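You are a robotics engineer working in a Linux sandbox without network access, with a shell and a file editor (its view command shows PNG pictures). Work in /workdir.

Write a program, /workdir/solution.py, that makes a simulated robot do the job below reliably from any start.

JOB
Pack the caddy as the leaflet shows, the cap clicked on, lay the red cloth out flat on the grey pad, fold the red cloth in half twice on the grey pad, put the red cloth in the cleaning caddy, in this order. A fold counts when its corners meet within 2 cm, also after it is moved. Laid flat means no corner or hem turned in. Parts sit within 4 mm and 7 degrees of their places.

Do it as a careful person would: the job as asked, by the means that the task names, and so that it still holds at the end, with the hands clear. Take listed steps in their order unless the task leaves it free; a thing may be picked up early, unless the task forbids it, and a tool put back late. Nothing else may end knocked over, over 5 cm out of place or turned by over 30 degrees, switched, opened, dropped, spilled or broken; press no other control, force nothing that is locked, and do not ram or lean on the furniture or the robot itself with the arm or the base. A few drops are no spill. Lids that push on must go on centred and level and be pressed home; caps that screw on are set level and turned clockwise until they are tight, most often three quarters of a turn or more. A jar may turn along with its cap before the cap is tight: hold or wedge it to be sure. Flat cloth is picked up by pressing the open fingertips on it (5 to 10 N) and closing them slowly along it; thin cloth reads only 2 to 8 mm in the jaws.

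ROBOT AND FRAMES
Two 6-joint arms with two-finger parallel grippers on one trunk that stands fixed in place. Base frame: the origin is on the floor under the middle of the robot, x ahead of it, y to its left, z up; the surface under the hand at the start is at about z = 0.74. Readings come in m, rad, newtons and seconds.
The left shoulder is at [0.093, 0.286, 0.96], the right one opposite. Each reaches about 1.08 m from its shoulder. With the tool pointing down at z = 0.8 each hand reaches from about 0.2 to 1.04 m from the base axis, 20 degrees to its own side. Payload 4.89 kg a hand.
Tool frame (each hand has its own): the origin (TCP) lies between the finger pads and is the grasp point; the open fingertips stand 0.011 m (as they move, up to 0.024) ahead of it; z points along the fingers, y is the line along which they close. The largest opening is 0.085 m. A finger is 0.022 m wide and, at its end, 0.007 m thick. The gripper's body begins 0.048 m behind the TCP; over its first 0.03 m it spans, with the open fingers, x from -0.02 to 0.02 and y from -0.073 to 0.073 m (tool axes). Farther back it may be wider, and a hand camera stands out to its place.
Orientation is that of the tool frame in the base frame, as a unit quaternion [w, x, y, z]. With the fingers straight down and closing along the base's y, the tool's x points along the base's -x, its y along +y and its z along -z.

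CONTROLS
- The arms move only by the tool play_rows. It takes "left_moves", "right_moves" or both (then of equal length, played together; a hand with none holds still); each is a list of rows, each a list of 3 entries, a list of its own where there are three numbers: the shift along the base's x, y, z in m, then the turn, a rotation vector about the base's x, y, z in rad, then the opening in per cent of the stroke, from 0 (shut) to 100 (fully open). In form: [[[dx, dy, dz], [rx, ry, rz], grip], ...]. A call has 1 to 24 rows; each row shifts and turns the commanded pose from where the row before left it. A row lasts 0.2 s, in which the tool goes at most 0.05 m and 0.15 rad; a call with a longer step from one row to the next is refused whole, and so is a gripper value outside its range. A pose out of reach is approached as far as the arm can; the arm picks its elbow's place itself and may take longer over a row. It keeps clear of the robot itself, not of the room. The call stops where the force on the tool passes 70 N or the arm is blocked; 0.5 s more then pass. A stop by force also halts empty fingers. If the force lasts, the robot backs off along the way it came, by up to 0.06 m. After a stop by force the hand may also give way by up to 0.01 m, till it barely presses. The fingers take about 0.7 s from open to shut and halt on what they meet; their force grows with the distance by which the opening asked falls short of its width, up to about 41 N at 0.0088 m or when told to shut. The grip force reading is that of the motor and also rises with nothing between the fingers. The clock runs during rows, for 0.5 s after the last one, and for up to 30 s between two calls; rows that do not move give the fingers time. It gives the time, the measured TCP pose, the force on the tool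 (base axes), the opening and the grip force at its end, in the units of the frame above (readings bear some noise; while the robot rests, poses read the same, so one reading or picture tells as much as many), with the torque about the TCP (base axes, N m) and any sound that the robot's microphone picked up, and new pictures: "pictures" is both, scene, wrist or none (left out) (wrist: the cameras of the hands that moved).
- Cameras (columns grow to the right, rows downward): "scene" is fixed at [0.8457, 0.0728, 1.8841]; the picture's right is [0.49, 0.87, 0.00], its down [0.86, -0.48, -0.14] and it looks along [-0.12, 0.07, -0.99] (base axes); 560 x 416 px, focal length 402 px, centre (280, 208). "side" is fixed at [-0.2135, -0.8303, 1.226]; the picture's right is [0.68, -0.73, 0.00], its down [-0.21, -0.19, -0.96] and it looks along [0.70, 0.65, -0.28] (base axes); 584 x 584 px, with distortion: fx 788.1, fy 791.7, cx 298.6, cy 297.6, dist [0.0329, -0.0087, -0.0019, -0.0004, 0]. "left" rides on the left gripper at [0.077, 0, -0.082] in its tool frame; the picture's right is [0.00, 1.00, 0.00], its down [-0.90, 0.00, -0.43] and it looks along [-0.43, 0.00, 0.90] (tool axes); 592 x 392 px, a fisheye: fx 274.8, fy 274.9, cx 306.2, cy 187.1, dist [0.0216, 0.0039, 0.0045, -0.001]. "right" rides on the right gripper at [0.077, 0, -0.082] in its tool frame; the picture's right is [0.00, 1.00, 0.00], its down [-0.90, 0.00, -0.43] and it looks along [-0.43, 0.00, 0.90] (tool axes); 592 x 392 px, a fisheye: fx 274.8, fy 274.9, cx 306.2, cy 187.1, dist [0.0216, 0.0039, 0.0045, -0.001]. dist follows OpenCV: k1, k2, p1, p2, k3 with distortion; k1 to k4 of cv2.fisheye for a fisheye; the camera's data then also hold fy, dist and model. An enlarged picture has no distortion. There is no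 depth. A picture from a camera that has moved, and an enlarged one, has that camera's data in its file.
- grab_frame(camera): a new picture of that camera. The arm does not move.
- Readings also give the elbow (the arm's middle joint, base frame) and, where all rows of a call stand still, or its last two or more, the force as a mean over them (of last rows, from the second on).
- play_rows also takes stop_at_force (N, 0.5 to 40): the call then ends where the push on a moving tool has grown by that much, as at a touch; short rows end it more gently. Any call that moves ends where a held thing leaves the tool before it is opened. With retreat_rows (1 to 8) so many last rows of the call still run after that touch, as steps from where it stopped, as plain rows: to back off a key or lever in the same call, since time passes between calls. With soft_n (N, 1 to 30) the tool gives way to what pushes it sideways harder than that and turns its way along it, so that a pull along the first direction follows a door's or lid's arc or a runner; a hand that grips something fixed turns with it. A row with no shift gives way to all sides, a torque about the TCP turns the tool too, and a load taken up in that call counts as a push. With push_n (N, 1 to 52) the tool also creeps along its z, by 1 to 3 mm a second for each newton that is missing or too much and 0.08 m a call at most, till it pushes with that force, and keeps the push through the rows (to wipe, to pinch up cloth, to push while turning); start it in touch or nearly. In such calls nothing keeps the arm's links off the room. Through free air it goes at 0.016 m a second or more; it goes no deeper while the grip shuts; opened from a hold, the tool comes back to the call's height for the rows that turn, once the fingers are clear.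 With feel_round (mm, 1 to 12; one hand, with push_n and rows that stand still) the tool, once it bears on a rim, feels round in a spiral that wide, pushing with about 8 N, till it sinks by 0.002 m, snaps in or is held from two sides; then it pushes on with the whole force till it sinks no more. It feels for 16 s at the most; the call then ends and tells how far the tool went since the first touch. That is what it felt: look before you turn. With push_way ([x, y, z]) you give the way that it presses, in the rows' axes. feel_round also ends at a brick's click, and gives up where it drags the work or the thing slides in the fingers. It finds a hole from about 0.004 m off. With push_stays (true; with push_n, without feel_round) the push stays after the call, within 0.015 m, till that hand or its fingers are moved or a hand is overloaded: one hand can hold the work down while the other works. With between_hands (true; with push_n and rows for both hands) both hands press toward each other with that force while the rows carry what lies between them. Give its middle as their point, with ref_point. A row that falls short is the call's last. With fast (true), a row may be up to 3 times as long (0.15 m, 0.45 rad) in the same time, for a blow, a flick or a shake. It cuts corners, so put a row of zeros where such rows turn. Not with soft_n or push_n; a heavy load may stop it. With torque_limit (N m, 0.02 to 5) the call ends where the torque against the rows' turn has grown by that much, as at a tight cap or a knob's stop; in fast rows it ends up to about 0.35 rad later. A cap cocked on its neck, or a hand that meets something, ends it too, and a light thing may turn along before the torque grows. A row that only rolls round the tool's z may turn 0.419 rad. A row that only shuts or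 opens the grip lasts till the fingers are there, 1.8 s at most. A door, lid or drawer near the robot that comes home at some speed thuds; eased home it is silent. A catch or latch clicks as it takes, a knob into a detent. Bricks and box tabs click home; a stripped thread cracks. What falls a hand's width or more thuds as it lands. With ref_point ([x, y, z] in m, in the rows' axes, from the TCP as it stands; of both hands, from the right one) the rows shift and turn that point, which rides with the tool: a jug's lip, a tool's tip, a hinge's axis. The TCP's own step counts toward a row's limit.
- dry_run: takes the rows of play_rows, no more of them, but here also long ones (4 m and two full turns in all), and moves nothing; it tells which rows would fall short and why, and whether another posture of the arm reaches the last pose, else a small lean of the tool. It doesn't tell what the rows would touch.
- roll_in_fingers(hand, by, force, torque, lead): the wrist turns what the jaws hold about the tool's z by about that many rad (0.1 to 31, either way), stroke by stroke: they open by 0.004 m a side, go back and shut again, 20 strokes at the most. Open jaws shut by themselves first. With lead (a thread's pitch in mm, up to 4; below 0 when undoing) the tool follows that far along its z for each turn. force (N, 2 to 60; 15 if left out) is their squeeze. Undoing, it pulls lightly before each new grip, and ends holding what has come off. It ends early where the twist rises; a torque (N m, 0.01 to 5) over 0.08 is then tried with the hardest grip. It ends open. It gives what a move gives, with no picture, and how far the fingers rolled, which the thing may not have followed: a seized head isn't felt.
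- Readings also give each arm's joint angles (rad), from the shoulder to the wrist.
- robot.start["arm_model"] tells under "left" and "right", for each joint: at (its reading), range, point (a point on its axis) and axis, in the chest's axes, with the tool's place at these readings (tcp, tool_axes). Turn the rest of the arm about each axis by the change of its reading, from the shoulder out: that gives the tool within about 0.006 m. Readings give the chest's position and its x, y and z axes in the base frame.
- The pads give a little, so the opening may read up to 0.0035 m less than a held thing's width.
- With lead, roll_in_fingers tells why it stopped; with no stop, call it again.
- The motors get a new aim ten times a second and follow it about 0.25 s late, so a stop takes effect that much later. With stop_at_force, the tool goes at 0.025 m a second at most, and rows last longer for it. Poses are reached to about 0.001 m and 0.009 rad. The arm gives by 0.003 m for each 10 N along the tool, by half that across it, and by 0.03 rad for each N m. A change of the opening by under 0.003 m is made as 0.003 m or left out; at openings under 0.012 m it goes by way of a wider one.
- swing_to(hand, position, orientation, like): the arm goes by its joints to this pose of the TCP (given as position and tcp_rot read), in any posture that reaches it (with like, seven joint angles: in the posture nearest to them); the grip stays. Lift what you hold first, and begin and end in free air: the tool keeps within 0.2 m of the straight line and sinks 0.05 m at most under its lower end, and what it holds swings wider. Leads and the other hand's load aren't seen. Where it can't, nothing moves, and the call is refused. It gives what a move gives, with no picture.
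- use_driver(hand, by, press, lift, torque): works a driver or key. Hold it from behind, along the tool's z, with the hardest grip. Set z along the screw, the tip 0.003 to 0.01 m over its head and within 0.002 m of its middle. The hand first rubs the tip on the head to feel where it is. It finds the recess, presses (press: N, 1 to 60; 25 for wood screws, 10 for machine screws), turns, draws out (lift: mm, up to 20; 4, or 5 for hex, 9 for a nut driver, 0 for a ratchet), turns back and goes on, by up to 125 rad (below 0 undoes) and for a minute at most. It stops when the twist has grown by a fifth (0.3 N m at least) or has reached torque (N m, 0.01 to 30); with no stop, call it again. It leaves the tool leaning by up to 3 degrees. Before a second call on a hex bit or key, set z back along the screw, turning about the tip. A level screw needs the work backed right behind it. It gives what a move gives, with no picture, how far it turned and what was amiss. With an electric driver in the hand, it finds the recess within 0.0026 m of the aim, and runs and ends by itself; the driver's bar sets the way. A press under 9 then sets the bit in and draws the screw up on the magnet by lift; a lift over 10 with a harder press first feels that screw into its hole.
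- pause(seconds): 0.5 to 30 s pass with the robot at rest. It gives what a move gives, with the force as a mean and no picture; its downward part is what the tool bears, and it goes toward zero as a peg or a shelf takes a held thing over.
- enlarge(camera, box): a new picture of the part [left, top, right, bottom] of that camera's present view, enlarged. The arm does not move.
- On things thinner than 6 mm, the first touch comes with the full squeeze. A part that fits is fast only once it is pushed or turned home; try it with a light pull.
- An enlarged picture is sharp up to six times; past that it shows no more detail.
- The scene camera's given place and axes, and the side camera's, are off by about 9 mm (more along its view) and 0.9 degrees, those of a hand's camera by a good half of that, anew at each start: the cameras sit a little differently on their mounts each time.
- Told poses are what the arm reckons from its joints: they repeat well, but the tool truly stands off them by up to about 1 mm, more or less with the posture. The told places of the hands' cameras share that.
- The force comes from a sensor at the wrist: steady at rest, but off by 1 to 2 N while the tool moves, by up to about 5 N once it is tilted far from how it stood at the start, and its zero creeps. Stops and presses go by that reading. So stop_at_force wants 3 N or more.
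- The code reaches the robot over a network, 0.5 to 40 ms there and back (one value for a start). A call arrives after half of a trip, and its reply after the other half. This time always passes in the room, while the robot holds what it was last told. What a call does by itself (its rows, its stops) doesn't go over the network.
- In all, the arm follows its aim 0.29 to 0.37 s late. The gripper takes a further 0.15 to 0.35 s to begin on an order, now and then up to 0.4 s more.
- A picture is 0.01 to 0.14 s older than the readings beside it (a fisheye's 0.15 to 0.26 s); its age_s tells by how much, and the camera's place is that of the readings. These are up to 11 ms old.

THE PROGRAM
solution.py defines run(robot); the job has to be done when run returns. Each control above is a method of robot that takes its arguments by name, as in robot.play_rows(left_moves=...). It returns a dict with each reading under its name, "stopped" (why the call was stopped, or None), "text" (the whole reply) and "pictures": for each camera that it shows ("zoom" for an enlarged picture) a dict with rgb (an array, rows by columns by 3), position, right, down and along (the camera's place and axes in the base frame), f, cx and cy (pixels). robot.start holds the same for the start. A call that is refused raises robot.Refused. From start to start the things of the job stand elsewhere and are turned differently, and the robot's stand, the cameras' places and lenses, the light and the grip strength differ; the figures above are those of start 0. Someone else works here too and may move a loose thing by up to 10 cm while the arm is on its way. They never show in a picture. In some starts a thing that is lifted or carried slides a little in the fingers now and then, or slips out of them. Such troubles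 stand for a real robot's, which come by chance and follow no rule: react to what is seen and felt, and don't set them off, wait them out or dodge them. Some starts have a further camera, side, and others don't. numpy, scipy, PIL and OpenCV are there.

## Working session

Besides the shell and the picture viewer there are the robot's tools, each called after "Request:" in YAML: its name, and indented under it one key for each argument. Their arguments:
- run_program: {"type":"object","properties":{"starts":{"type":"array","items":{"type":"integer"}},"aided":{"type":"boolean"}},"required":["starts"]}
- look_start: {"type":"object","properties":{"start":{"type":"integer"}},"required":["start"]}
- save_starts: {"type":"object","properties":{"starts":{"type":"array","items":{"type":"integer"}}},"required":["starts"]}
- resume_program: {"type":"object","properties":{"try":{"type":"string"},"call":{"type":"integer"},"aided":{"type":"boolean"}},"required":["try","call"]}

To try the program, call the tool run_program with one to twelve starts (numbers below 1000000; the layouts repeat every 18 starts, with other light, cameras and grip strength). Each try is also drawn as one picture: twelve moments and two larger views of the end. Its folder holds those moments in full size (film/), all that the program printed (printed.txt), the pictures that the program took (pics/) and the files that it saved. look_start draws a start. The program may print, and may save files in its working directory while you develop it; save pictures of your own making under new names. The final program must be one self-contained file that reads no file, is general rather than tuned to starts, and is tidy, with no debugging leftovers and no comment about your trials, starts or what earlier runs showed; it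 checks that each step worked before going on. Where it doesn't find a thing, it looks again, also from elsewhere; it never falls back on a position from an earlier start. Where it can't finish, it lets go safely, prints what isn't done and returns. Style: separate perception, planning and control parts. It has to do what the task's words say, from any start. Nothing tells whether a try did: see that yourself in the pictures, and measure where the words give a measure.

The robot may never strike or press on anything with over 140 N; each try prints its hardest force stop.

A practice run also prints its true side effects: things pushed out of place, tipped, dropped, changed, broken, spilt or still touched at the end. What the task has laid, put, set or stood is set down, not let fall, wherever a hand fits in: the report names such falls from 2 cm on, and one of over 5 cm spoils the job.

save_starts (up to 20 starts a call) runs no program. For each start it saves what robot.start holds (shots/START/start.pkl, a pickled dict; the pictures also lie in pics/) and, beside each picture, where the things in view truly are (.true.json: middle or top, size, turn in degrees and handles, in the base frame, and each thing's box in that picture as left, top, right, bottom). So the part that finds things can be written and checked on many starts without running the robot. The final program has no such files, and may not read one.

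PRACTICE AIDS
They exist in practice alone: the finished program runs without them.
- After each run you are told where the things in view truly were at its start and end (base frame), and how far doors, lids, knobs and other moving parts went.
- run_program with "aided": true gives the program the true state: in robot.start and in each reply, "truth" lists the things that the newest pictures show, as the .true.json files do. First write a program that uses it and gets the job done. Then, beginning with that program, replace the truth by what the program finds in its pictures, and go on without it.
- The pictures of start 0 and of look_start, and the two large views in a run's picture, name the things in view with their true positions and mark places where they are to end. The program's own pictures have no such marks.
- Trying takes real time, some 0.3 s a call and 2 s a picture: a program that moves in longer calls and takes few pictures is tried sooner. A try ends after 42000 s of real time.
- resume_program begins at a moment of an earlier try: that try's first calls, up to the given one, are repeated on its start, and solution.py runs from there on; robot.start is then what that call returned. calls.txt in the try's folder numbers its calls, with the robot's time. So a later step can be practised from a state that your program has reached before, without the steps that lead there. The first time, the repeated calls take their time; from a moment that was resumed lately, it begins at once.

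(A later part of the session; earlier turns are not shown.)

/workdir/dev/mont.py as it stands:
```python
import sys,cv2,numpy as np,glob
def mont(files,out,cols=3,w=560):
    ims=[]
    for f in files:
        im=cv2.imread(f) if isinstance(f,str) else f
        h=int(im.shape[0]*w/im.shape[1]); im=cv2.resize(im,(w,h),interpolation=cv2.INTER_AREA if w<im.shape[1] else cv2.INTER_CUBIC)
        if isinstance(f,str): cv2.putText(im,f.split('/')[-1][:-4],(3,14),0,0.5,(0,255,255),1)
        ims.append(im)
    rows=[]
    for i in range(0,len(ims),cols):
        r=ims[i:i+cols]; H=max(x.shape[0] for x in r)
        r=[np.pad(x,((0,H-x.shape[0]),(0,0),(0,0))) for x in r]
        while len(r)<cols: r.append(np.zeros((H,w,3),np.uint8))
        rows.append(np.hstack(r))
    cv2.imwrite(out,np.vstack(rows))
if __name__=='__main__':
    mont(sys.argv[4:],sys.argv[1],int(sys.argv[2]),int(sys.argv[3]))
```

```bash
cd /workdir; ls runs/030_start{0,1,14}/*.png | tr '\n' ' '; cat dev/src/40_cloth.py
```

```text
runs/030_start0/film.png runs/030_start0/sheet01.png runs/030_start0/sheet02.png runs/030_start0/sheet03.png runs/030_start0/sheet04.png runs/030_start0/sheet05.png runs/030_start0/sheet06.png runs/030_start0/sheet07.png runs/030_start0/sheet08.png runs/030_start0/sheet09.png runs/030_start0/sheet10.png runs/030_start0/sheet11.png runs/030_start0/sheet12.png runs/030_start0/sheet13.png runs/030_start0/sheet14.png runs/030_start0/sheet15.png runs/030_start0/sheet16.png runs/030_start0/sheet17.png runs/030_start0/sheet18.png runs/030_start0/sheet19.png runs/030_start0/sheet20.png runs/030_start0/tip18_001_r_open.png runs/030_start0/tip18_002_side_up.png runs/030_start0/tip19_003_side_ferry.png runs/030_start0/tip19_004_side_stowed.png runs/030_start1/film.png runs/030_start1/sheet01.png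 runs/030_start1/sheet02.png runs/030_start1/sheet03.png runs/030_start1/sheet04.png runs/030_start1/sheet05.png runs/030_start1/sheet06.png runs/030_start1/sheet07.png runs/030_start1/sheet08.png runs/030_start1/sheet09.png runs/030_start1/tip07_001_l_open.png runs/030_start1/tip07_002_side_up.png runs/030_start1/tip08_003_side_ferry.png runs/030_start1/tip08_004_side_stowed.png runs/030_start14/film.png runs/030_start14/sheet01.png runs/030_start14/sheet02.png runs/030_start14/sheet03.png runs/030_start14/sheet04.png runs/030_start14/sheet05.png runs/030_start14/sheet06.png runs/030_start14/sheet07.png runs/030_start14/sheet08.png runs/030_start14/sheet09.png runs/030_start14/sheet10.png runs/030_start14/sheet11.png runs/030_start14/sheet12.png runs/030_start14/sheet13.png runs/030_start14/sheet14.png runs/030_start14/sheet15.png runs/030_start14/sheet16.png runs/030_start14/sheet17.png runs/030_start14/sheet18.png runs/030_start14/sheet19.png runs/030_start14/tip17_001_r_open.png runs/030_start14/tip17_002_side_up.png runs/030_start14/tip18_003_side_ferry.png runs/030_start14/tip18_004_side_stowed.png # ======================================================================================
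# Perception: the cloth
# ======================================================================================

CLOTH_SIDE = 0.296
# With no, one and two folds: by how much a side may be short or long, and the outline uneven.
TOLERANCES = ((0.008, 0.012, 0.007), (0.008, 0.013, 0.008), (0.012, 0.015, 0.012))


def disc(radius):
    return cv2.getStructuringElement(cv2.MORPH_ELLIPSE, (2 * radius + 1,) * 2)


class Edge:
    """A stretch of the cloth's outline, with a point for each millimetre and the cloth on its left."""

    def __init__(self, line, merit=0.0):
        self.line, self.merit = line, merit
        self.length = Sheet.STEP * (len(line) - 1)

    def at(self, run):
        """The point this far along, and the way out of the cloth there."""
        index = int(np.clip(run / Sheet.STEP, 0, len(self.line) - 1))
        near = self.line[max(index - 22, 0):index + 23]
        return self.line[index], np.cross(unit(near[-1] - near[0]), UP)


class Sheet:
    """The cloth as one view shows it, laid onto a level plane; share is how much of it lies open."""

    STEP = 0.001

    def __init__(self, view, centre, size, table):
        self.plan = Plan(centre, size, self.STEP)
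        self.rgb = cv2.GaussianBlur(self.plan.picture(view), (0, 0), 0.8)
        self.colours = Colours(self.rgb)
        self.seen = self.plan.seen(view) & within(table, self.plan.points, -0.004)
        self.mask = self.segment()
        self.share = self.mask.sum() * (self.STEP / CLOTH_SIDE) ** 2
        self.outline = np.zeros((0, 3))
        if self.share:
            contour = cv2.findContours(self.mask, cv2.RETR_EXTERNAL, cv2.CHAIN_APPROX_NONE)[0][0]
            self.outline = self.evenly(self.plan.point(contour[:, 0]))

    def segment(self):
        """The checks that are red or pink, and the white ones among and beside them."""
        colours = self.colours
        pink = cv2.morphologyEx((colours.pink & self.seen).astype(np.uint8), cv2.MORPH_OPEN, disc(1))
        labels, count = ndimage.label(cv2.morphologyEx(pink, cv2.MORPH_CLOSE, disc(10)))
        sizes = np.bincount(labels.ravel(), minlength=2)[1:]
        if sizes.max() * self.STEP ** 2 < 0.001:
            return np.zeros_like(pink)
        core = ndimage.binary_fill_holes(labels == 1 + sizes.argmax()).astype(np.uint8)
        weight = (core & pink).astype(np.float32)
        red = self.rgb[..., 0]
        usual = cv2.blur(red * weight, (61, 61)) / (cv2.blur(weight, (61, 61)) + 1e-6)
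        white = ((red > 0.72 * usual) & (colours.redness > -0.1) & ~colours.wood & ~colours.yellow
                 & (cv2.dilate(core, disc(22)) > 0) & self.seen)
        mask = cv2.morphologyEx((white | (weight > 0)).astype(np.uint8), cv2.MORPH_OPEN, disc(1))
        mask = cv2.morphologyEx(mask | cv2.erode(core, disc(5)), cv2.MORPH_CLOSE, disc(2))
        labels, _ = ndimage.label(mask)
        return ndimage.binary_fill_holes(
            labels == 1 + np.bincount(labels.ravel())[1:].argmax()).astype(np.uint8)

    def evenly(self, points):
        """A closed line, smoothed, counterclockwise and with a point for each millimetre."""
        points = ndimage.gaussian_filter1d(points, 1.2, axis=0, mode="wrap")
        if np.cross(points - points.mean(0), np.roll(points, -1, 0) - points)[:, 2].sum() < 0:
            points = points[::-1]
        points = np.vstack([points, points[:1]])
        run = np.append(0.0, np.cumsum(np.linalg.norm(np.diff(points, axis=0), axis=1)))
        return np.column_stack([np.interp(np.arange(0, run[-1], self.STEP), run, c) for c in points.T])

    def bends(self, reach=16):
        """By how much the outline turns left round each of its points."""
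        line = self.outline
        ahead, behind = np.roll(line, -reach, 0) - line, line - np.roll(line, reach, 0)
        return np.arctan2(np.cross(behind, ahead)[:, 2], (behind * ahead).sum(1))

    def alignment(self):
        """0 to 1 for each point of the outline: how well the checks run along it, as at a hem."""
        line = ndimage.gaussian_filter1d(self.outline, 6, axis=0, mode="wrap")
        inward = np.cross(UP, np.roll(line, -1, 0) - np.roll(line, 1, 0))
        inward /= np.linalg.norm(inward, axis=1, keepdims=True)
        cells = self.plan.cell(line[:, None] + np.arange(0.003, 0.0245, self.STEP)[:, None] * inward[:, None])
        strip = cv2.remap(self.colours.redness.astype(np.float32), *np.float32(cells.transpose(2, 0, 1)),
                          cv2.INTER_LINEAR)

        def along(values):
            return ndimage.uniform_filter1d(values, 43, axis=0, mode="wrap")

        base = along(strip).mean(1) ** 2
        stripes = along(strip).var(1) * np.maximum(along(strip.mean(1) ** 2) - base, 0.0)
        return 2 * np.sqrt(stripes) / (along((strip ** 2).mean(1)) - base + 1e-9)

    def hems(self):
        """Stretches of the outline that are hems rather than folds, the best first."""
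        count, bends = len(self.outline), self.bends()
        peaks = (bends == ndimage.maximum_filter1d(bends, 21, mode="wrap")) & (bends > 0.55)
        worth = np.clip(self.alignment() - 0.55, -0.2, 0.25) / 0.25
        worth[peaks & (bends > 1.15) | (bends < -1.0)] = -count
        line, peaks, hems = np.vstack([self.outline] * 3), np.flatnonzero(np.tile(peaks, 3)), []
        first, size = np.meshgrid(np.arange(count, 2 * count, 2), np.arange(60, min(300, count // 2), 2))
        early, late = line[first + 30] - line[first], line[first + size] - line[first + size - 30]
        least = 0.7 if self.share > 0.35 else 0.15
        straight = (early * late).sum(-1) > least * (early ** 2).sum(-1)
        while first.size:
            total = np.cumsum(np.tile(worth, 3))
            merits = np.where(straight, total[first + size] - total[first - 1], 0.0)
            if merits.max() < 25:
                break
            a, b = first.flat[merits.argmax()], (first + size).flat[merits.argmax()]
            worth[np.arange(a, b) % count] = -count
            a = min(peaks[(peaks > a - 36) & (peaks < a + 10)], key=lambda i: abs(i - a), default=a)
            b = min(peaks[(peaks < b + 36) & (peaks > b - 10)], key=lambda i: abs(i - b), default=b)
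            hems.append(Edge(line[a:b + 1], self.STEP * merits.max()))
        return hems

    def tips(self, shunned=None):
        """Where the outline juts out; first what looks like a corner and is far from the shunned point."""
        bends, aligned = self.bends(25), self.alignment()
        peaks = np.flatnonzero((bends == ndimage.maximum_filter1d(bends, 41, mode="wrap")) & (bends > 0.5))
        scores = np.minimum(bends, 1.6) + np.roll(aligned, 28) + np.roll(aligned, -28)
        if shunned is not None:
            scores += 10 * np.linalg.norm(self.outline - shunned, axis=1)
        return self.outline[peaks[np.argsort(-scores[peaks])]]

    def ends(self):
        """The two points of the outline that lie farthest apart."""
        points = self.outline[::3]
        return points[list(np.unravel_index(cdist(points, points).argmax(), (len(points),) * 2))]

    def depth(self, points):
        """How far inside the outline the points lie; below zero outside."""
        cells = np.clip(self.plan.cell(points).round().astype(int), 0, len(self.mask) - 1)
        return (np.where(self.mask[cells[:, 1], cells[:, 0]] > 0, 1.0, -1.0)
                * cdist(np.asarray(points)[:, :2], self.outline[:, :2]).min(1))


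class Quad:
    """Four straight edges fitted to a sheet's outline; edge i runs from corner i to the next."""

    def __init__(self, sheet):
        self.sheet, line = sheet, sheet.outline
        middle, _, angle = cv2.minAreaRect((1000 * line[:, :2]).astype(np.float32))
        middle = at_height(np.array(middle) / 1000, sheet.plan.z)
        self.outs, offsets = [], []
        for quarter in range(4):
            out = heading(wrap(math.radians(angle), math.pi / 2) + quarter * math.pi / 2)
            depth, across = (line - middle) @ out, (line - middle) @ np.cross(UP, out)
            near = (depth > 0.6 * depth.max()) & (np.abs(across) < 0.85 * np.abs(across).max())
            depth, across, weights = depth[near], across[near], np.ones(near.sum())
            for scale in (0.008, 0.004, 0.002, 0.002):
                slope, offset = np.polyfit(across, depth, 1, w=weights)
                inside = offset + slope * across - depth
                weights = 1 / (1 + (inside / np.where(inside > 0, scale, 2 * scale)) ** 2)
            self.outs.append(unit(out - slope * np.cross(UP, out)))
            offsets.append(self.outs[-1] @ (middle + offset * out))
        self.corners = np.array([at_height(np.linalg.solve(
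            [self.outs[i - 1][:2], self.outs[i][:2]], [offsets[i - 1], offsets[i]]), middle[2])
            for i in range(4)])
        self.middle = self.corners.mean(0)
        self.lengths = np.linalg.norm(np.roll(self.corners, -1, 0) - self.corners, axis=1)
        self.blunt = cdist(self.corners, line).min(1)
        inside = np.array(offsets) - line @ np.transpose(self.outs)
        self.dents = np.array([inside[inside.argmin(1) == i, i].max(initial=0.0) for i in range(4)])
        self.bulge = -inside.min()

    def midpoint(self, edge):
        return (self.corners[edge] + self.corners[(edge + 1) % 4]) / 2

    def flaw(self, folds):
        """Why this is not the whole cloth, lying neatly and folded across these edges; None if it is."""
        wanted = np.full(4, CLOTH_SIDE)
        for edge in folds:
            wanted[[(edge - 1) % 4, (edge + 1) % 4]] /= 2
        under, over, ragged = TOLERANCES[len(folds)]
        if (wanted - self.lengths).max() > under or (self.lengths - wanted).max() > over:
            return "its sides measure %s mm" % np.round(1000 * self.lengths).astype(int).tolist()
        if max(self.dents.max(), self.bulge, self.blunt.max() - 0.003) > ragged:
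            return "its outline is ragged"
        return None
```

```bash
cd /workdir; f=""; for s in 0 1 11 14; do d=runs/030_start$s; up=$(ls $d/*side_up.png); n=$(basename $up | cut -c4-5); n1=$(printf %02d $((10#$n+1))); f="$f $d/sheet$n.png $up $d/sheet$n1.png $(ls $d/*side_ferry.png)"; done; python3 dev/mont.py v/a.png 4 440 $f; f=""; for s in 2 15 16; do d=runs/030_start$s; up=$(ls $d/*side_up.png); n=$(basename $up | cut -c4-5); n1=$(printf %02d $((10#$n+1))); f="$f $d/sheet$n.png $up $d/sheet$n1.png $(ls $d/*side_ferry.png)"; done; python3 dev/mont.py v/b.png 4 440 $f
```

```text
(no output)
```

View /workdir/v/a.png

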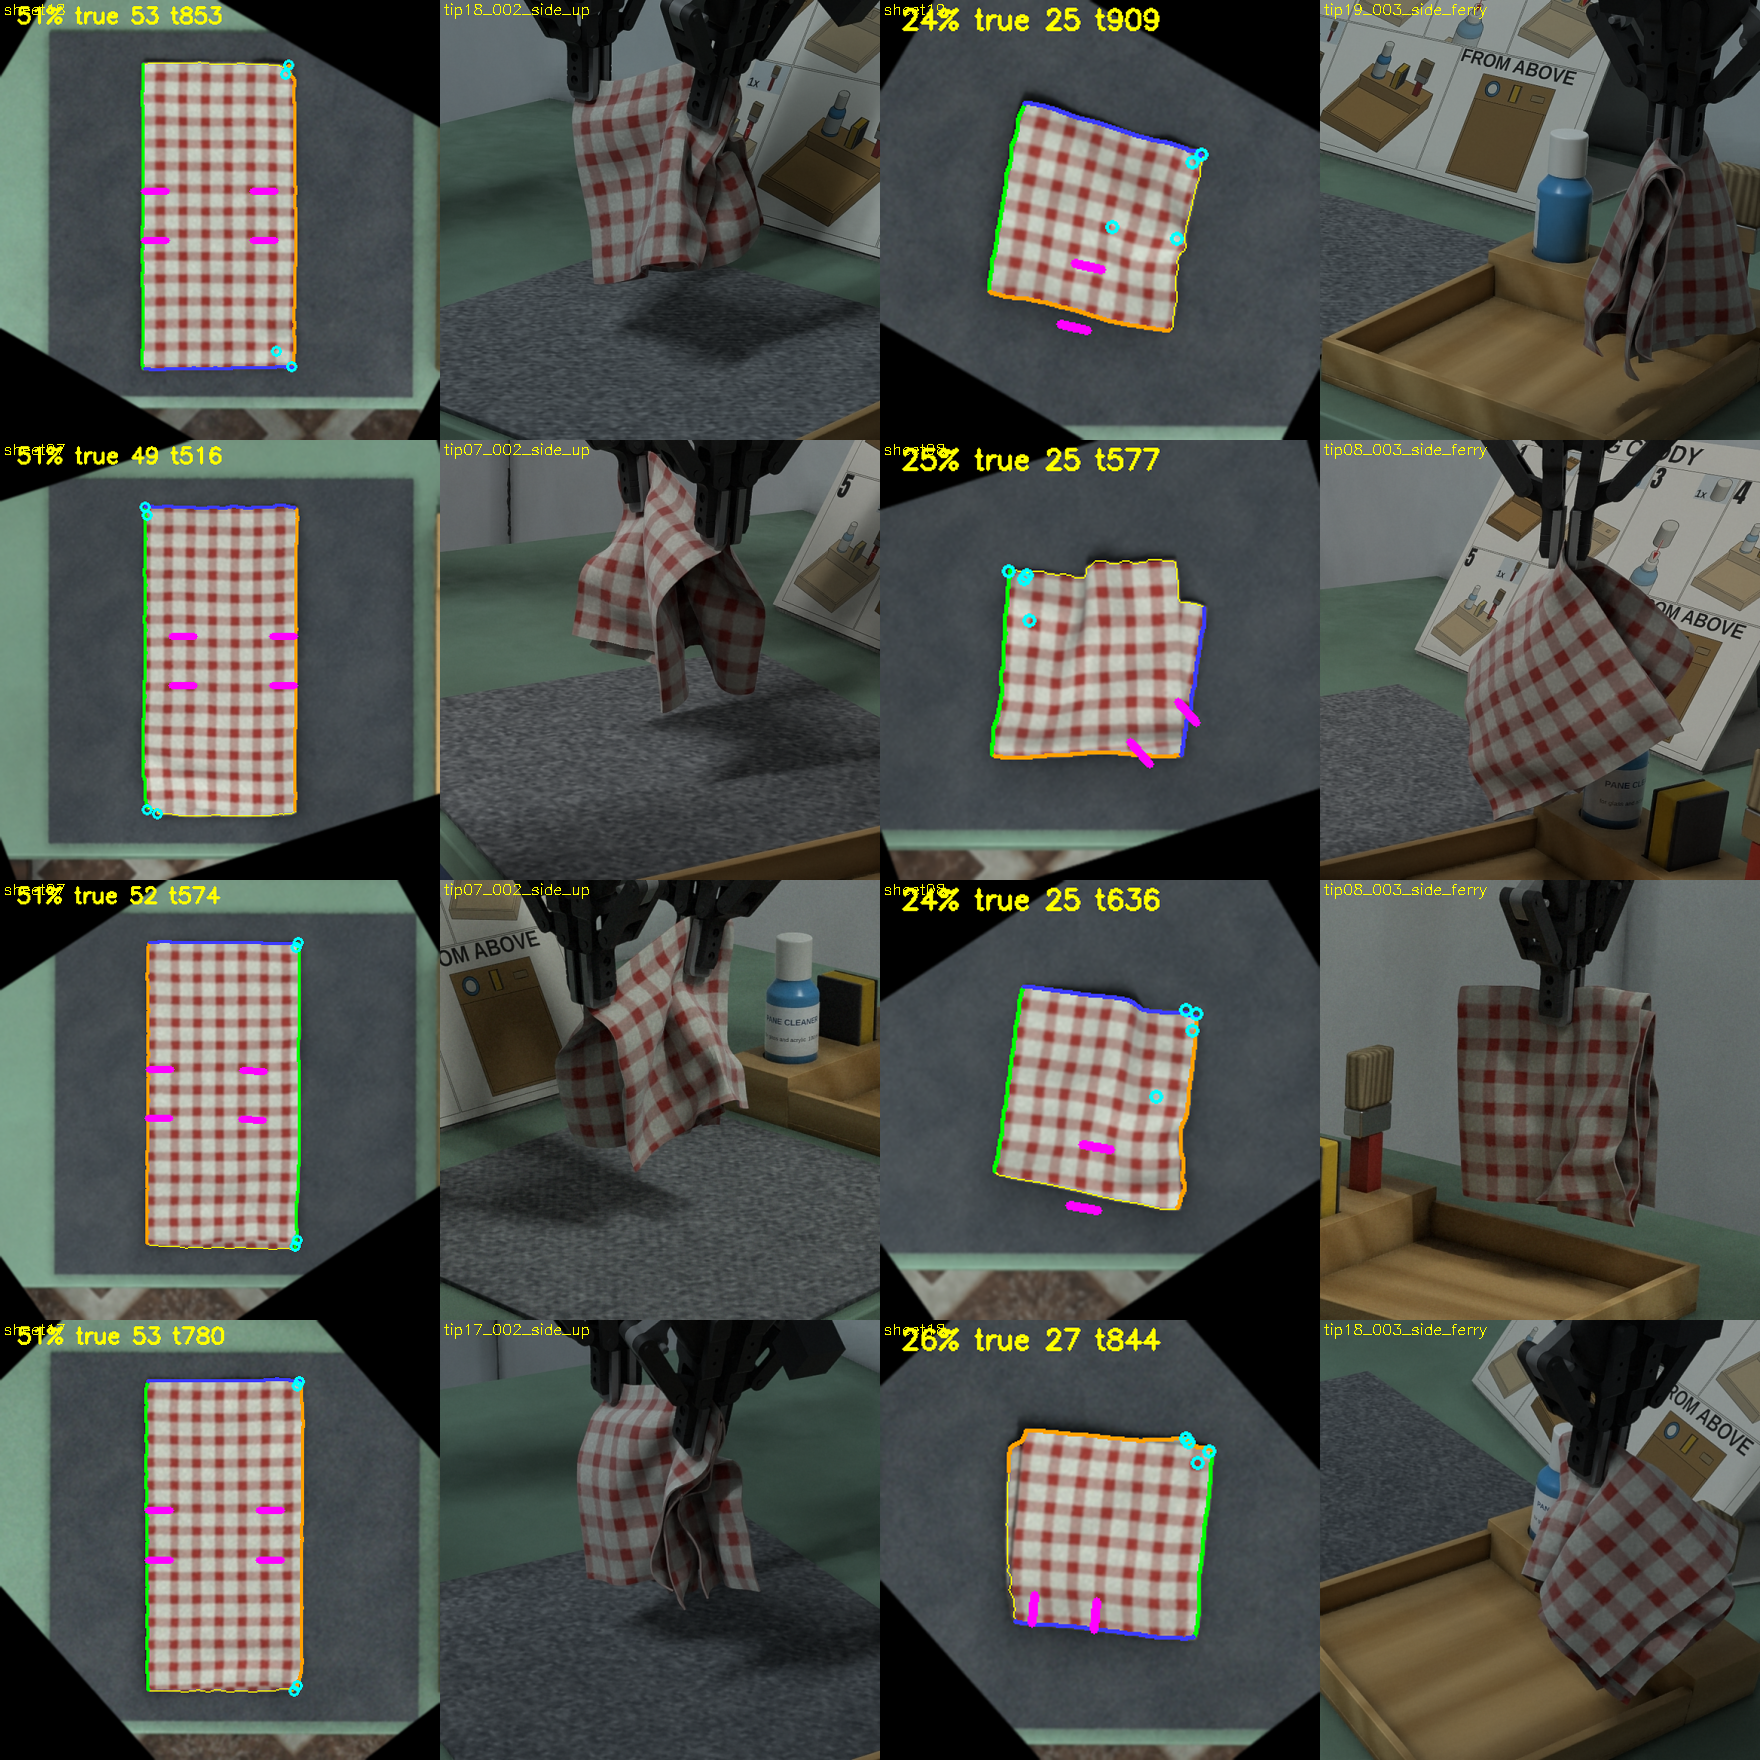

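View /workdir/v/b.png

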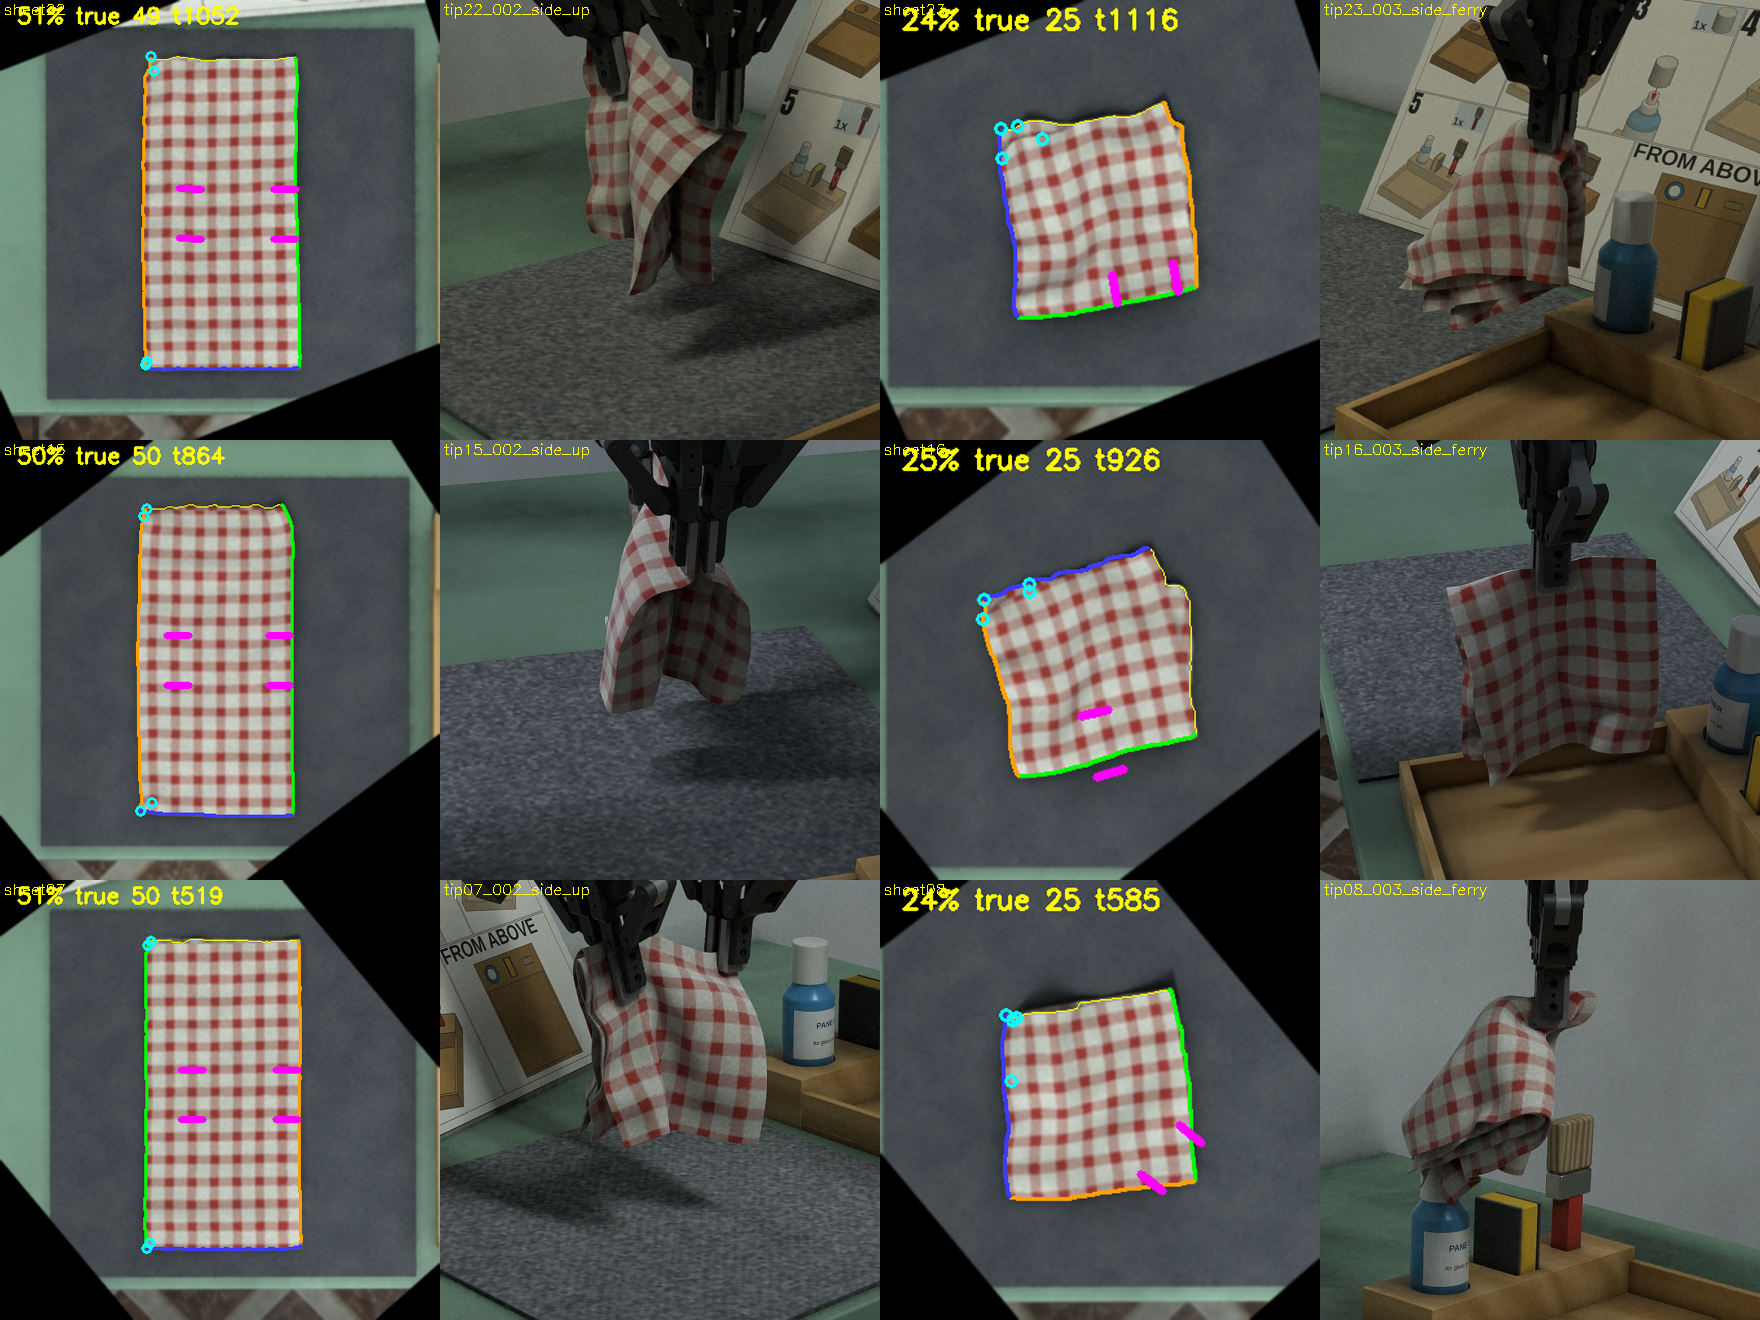

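```bash
cd /workdir; python3 dev/mont.py v/a.png 4 440 runs/030_start{0,1,2,11,14,15,16}/tip*_open.png; python3 dev/mont.py v/b.png 7 270 runs/030_start7/sheet*.png;  python3 dev/mont.py v/c.png 7 270 runs/030_start4/sheet*.png
```

```text
(no output)
```

View /workdir/v/a.png

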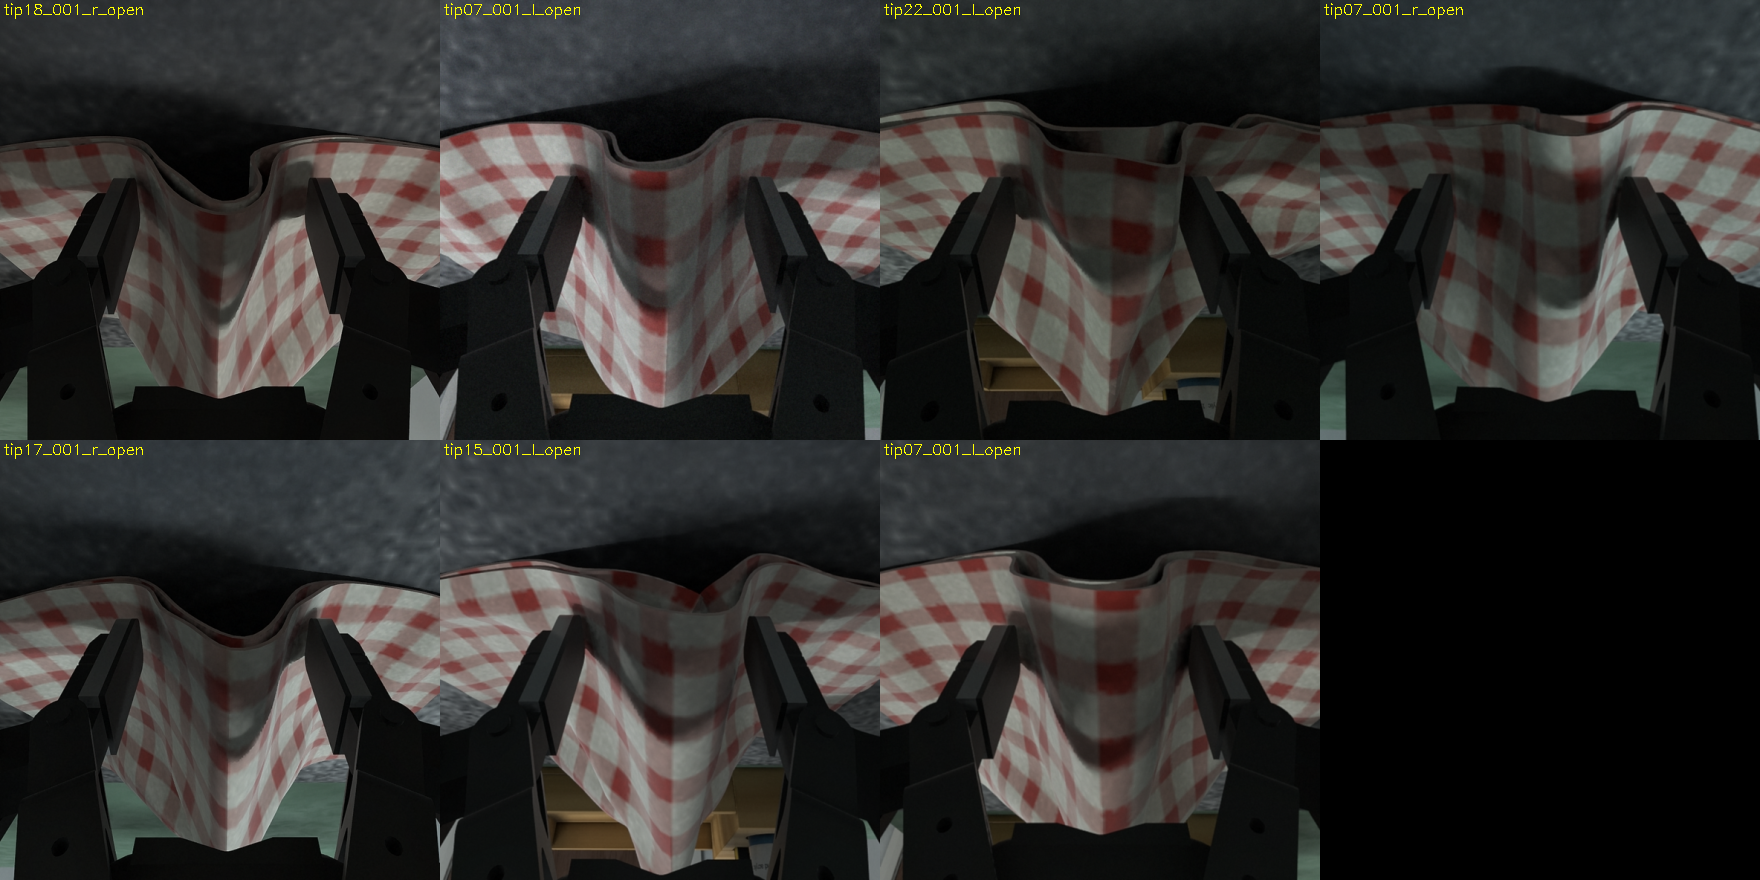

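View /workdir/v/b.png

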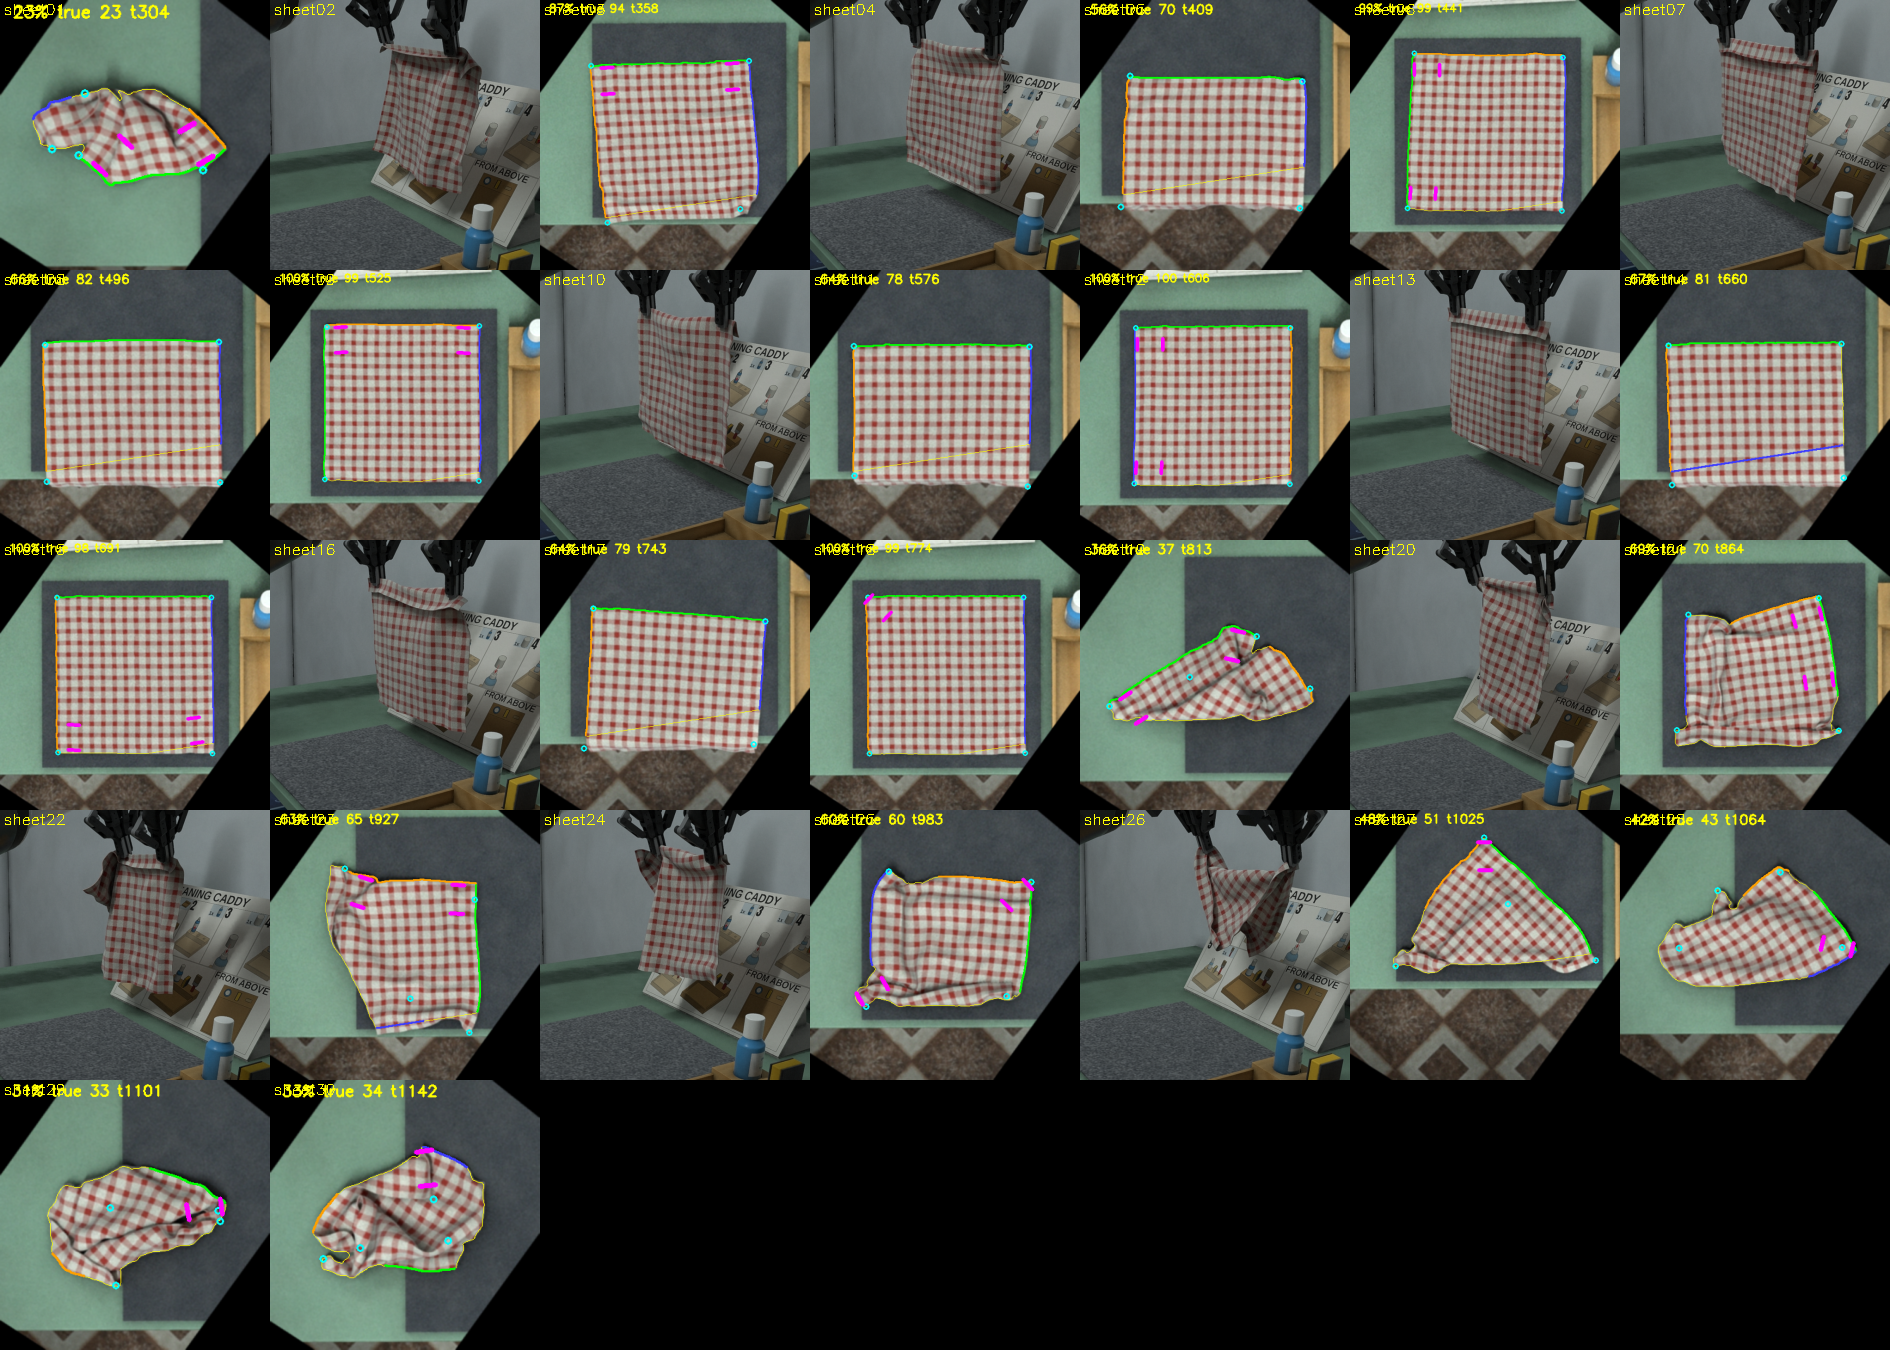

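View /workdir/v/c.png

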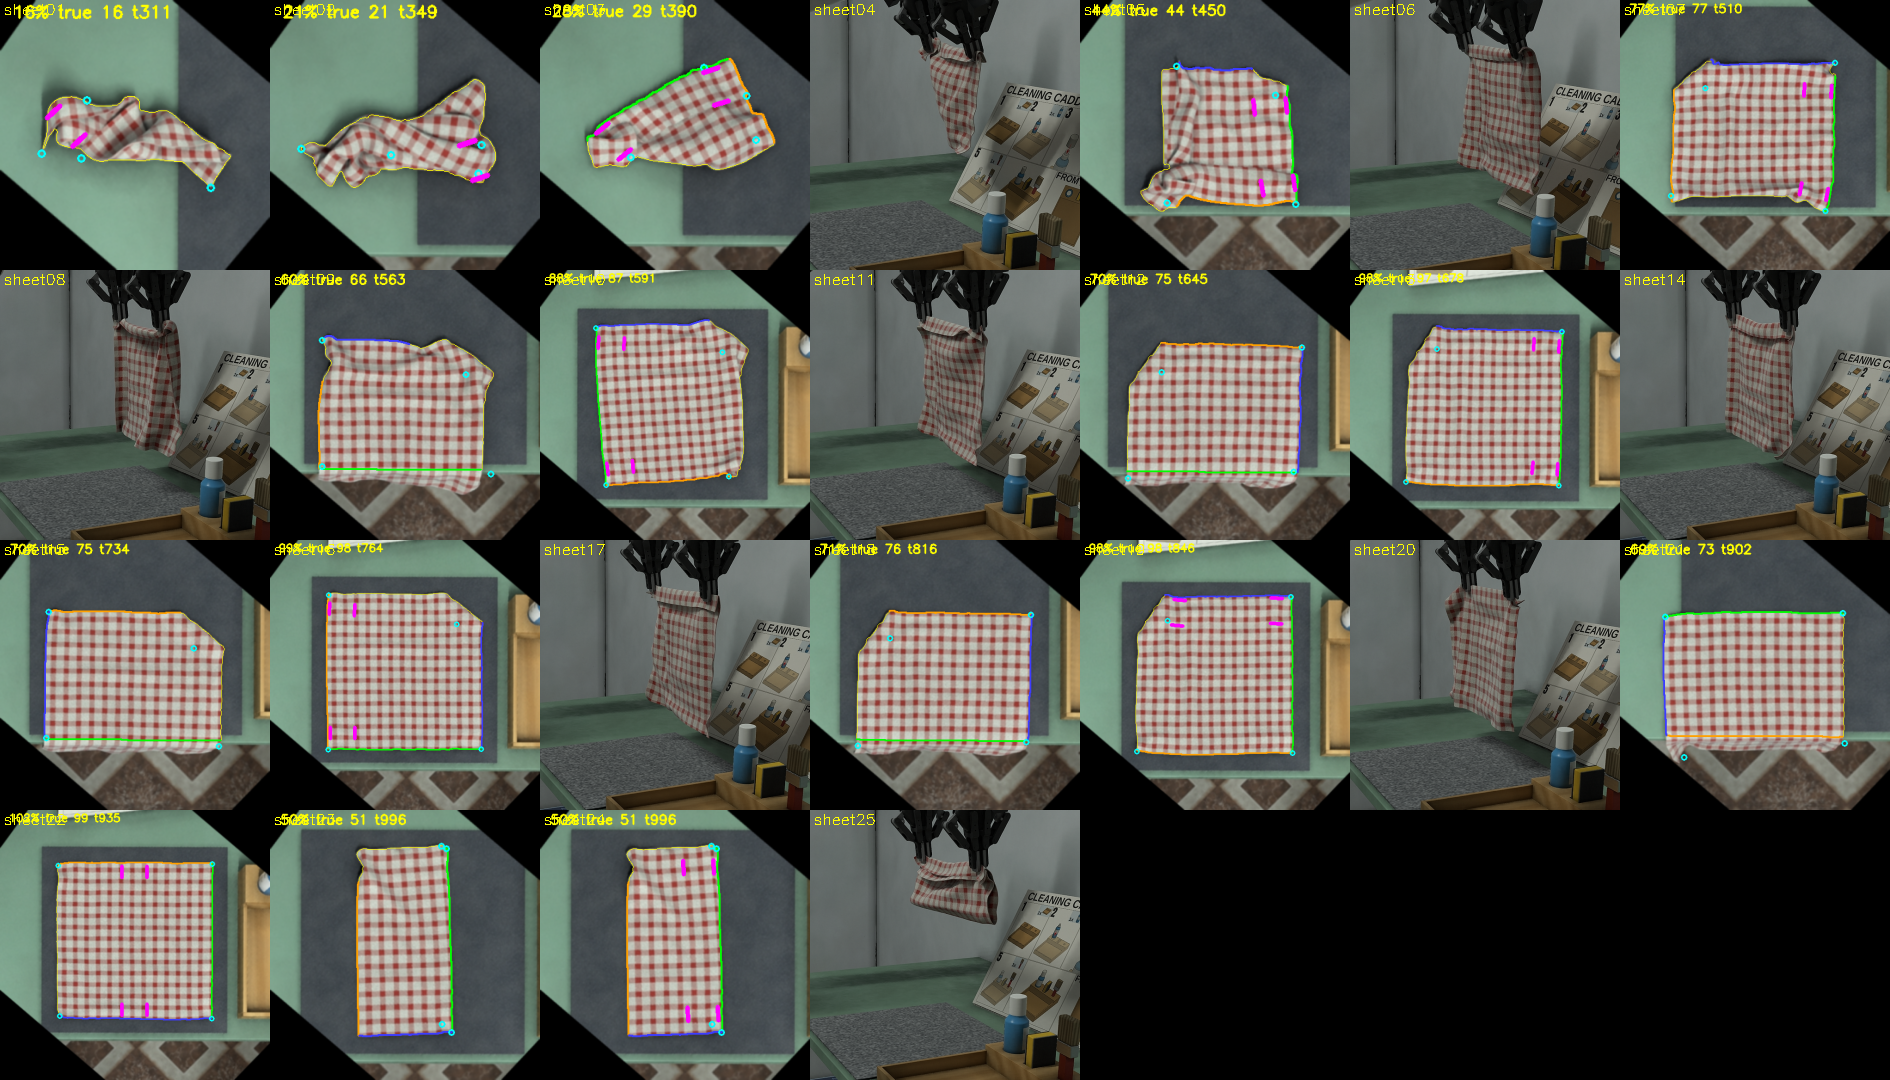

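```bash
cd /workdir; python3 dev/mont.py v/a.png 8 235 runs/030_start0/sheet{01..18}.png runs/030_start2/sheet{01..22}.png;  python3 dev/mont.py v/b.png 8 235 runs/030_start14/sheet{01..16}.png runs/030_start15/sheet{01..14}.png; python3 dev/mont.py v/c.png 6 300 runs/030_start{1,11,16}/sheet{01..06}.png
```

```text
(no output)
```

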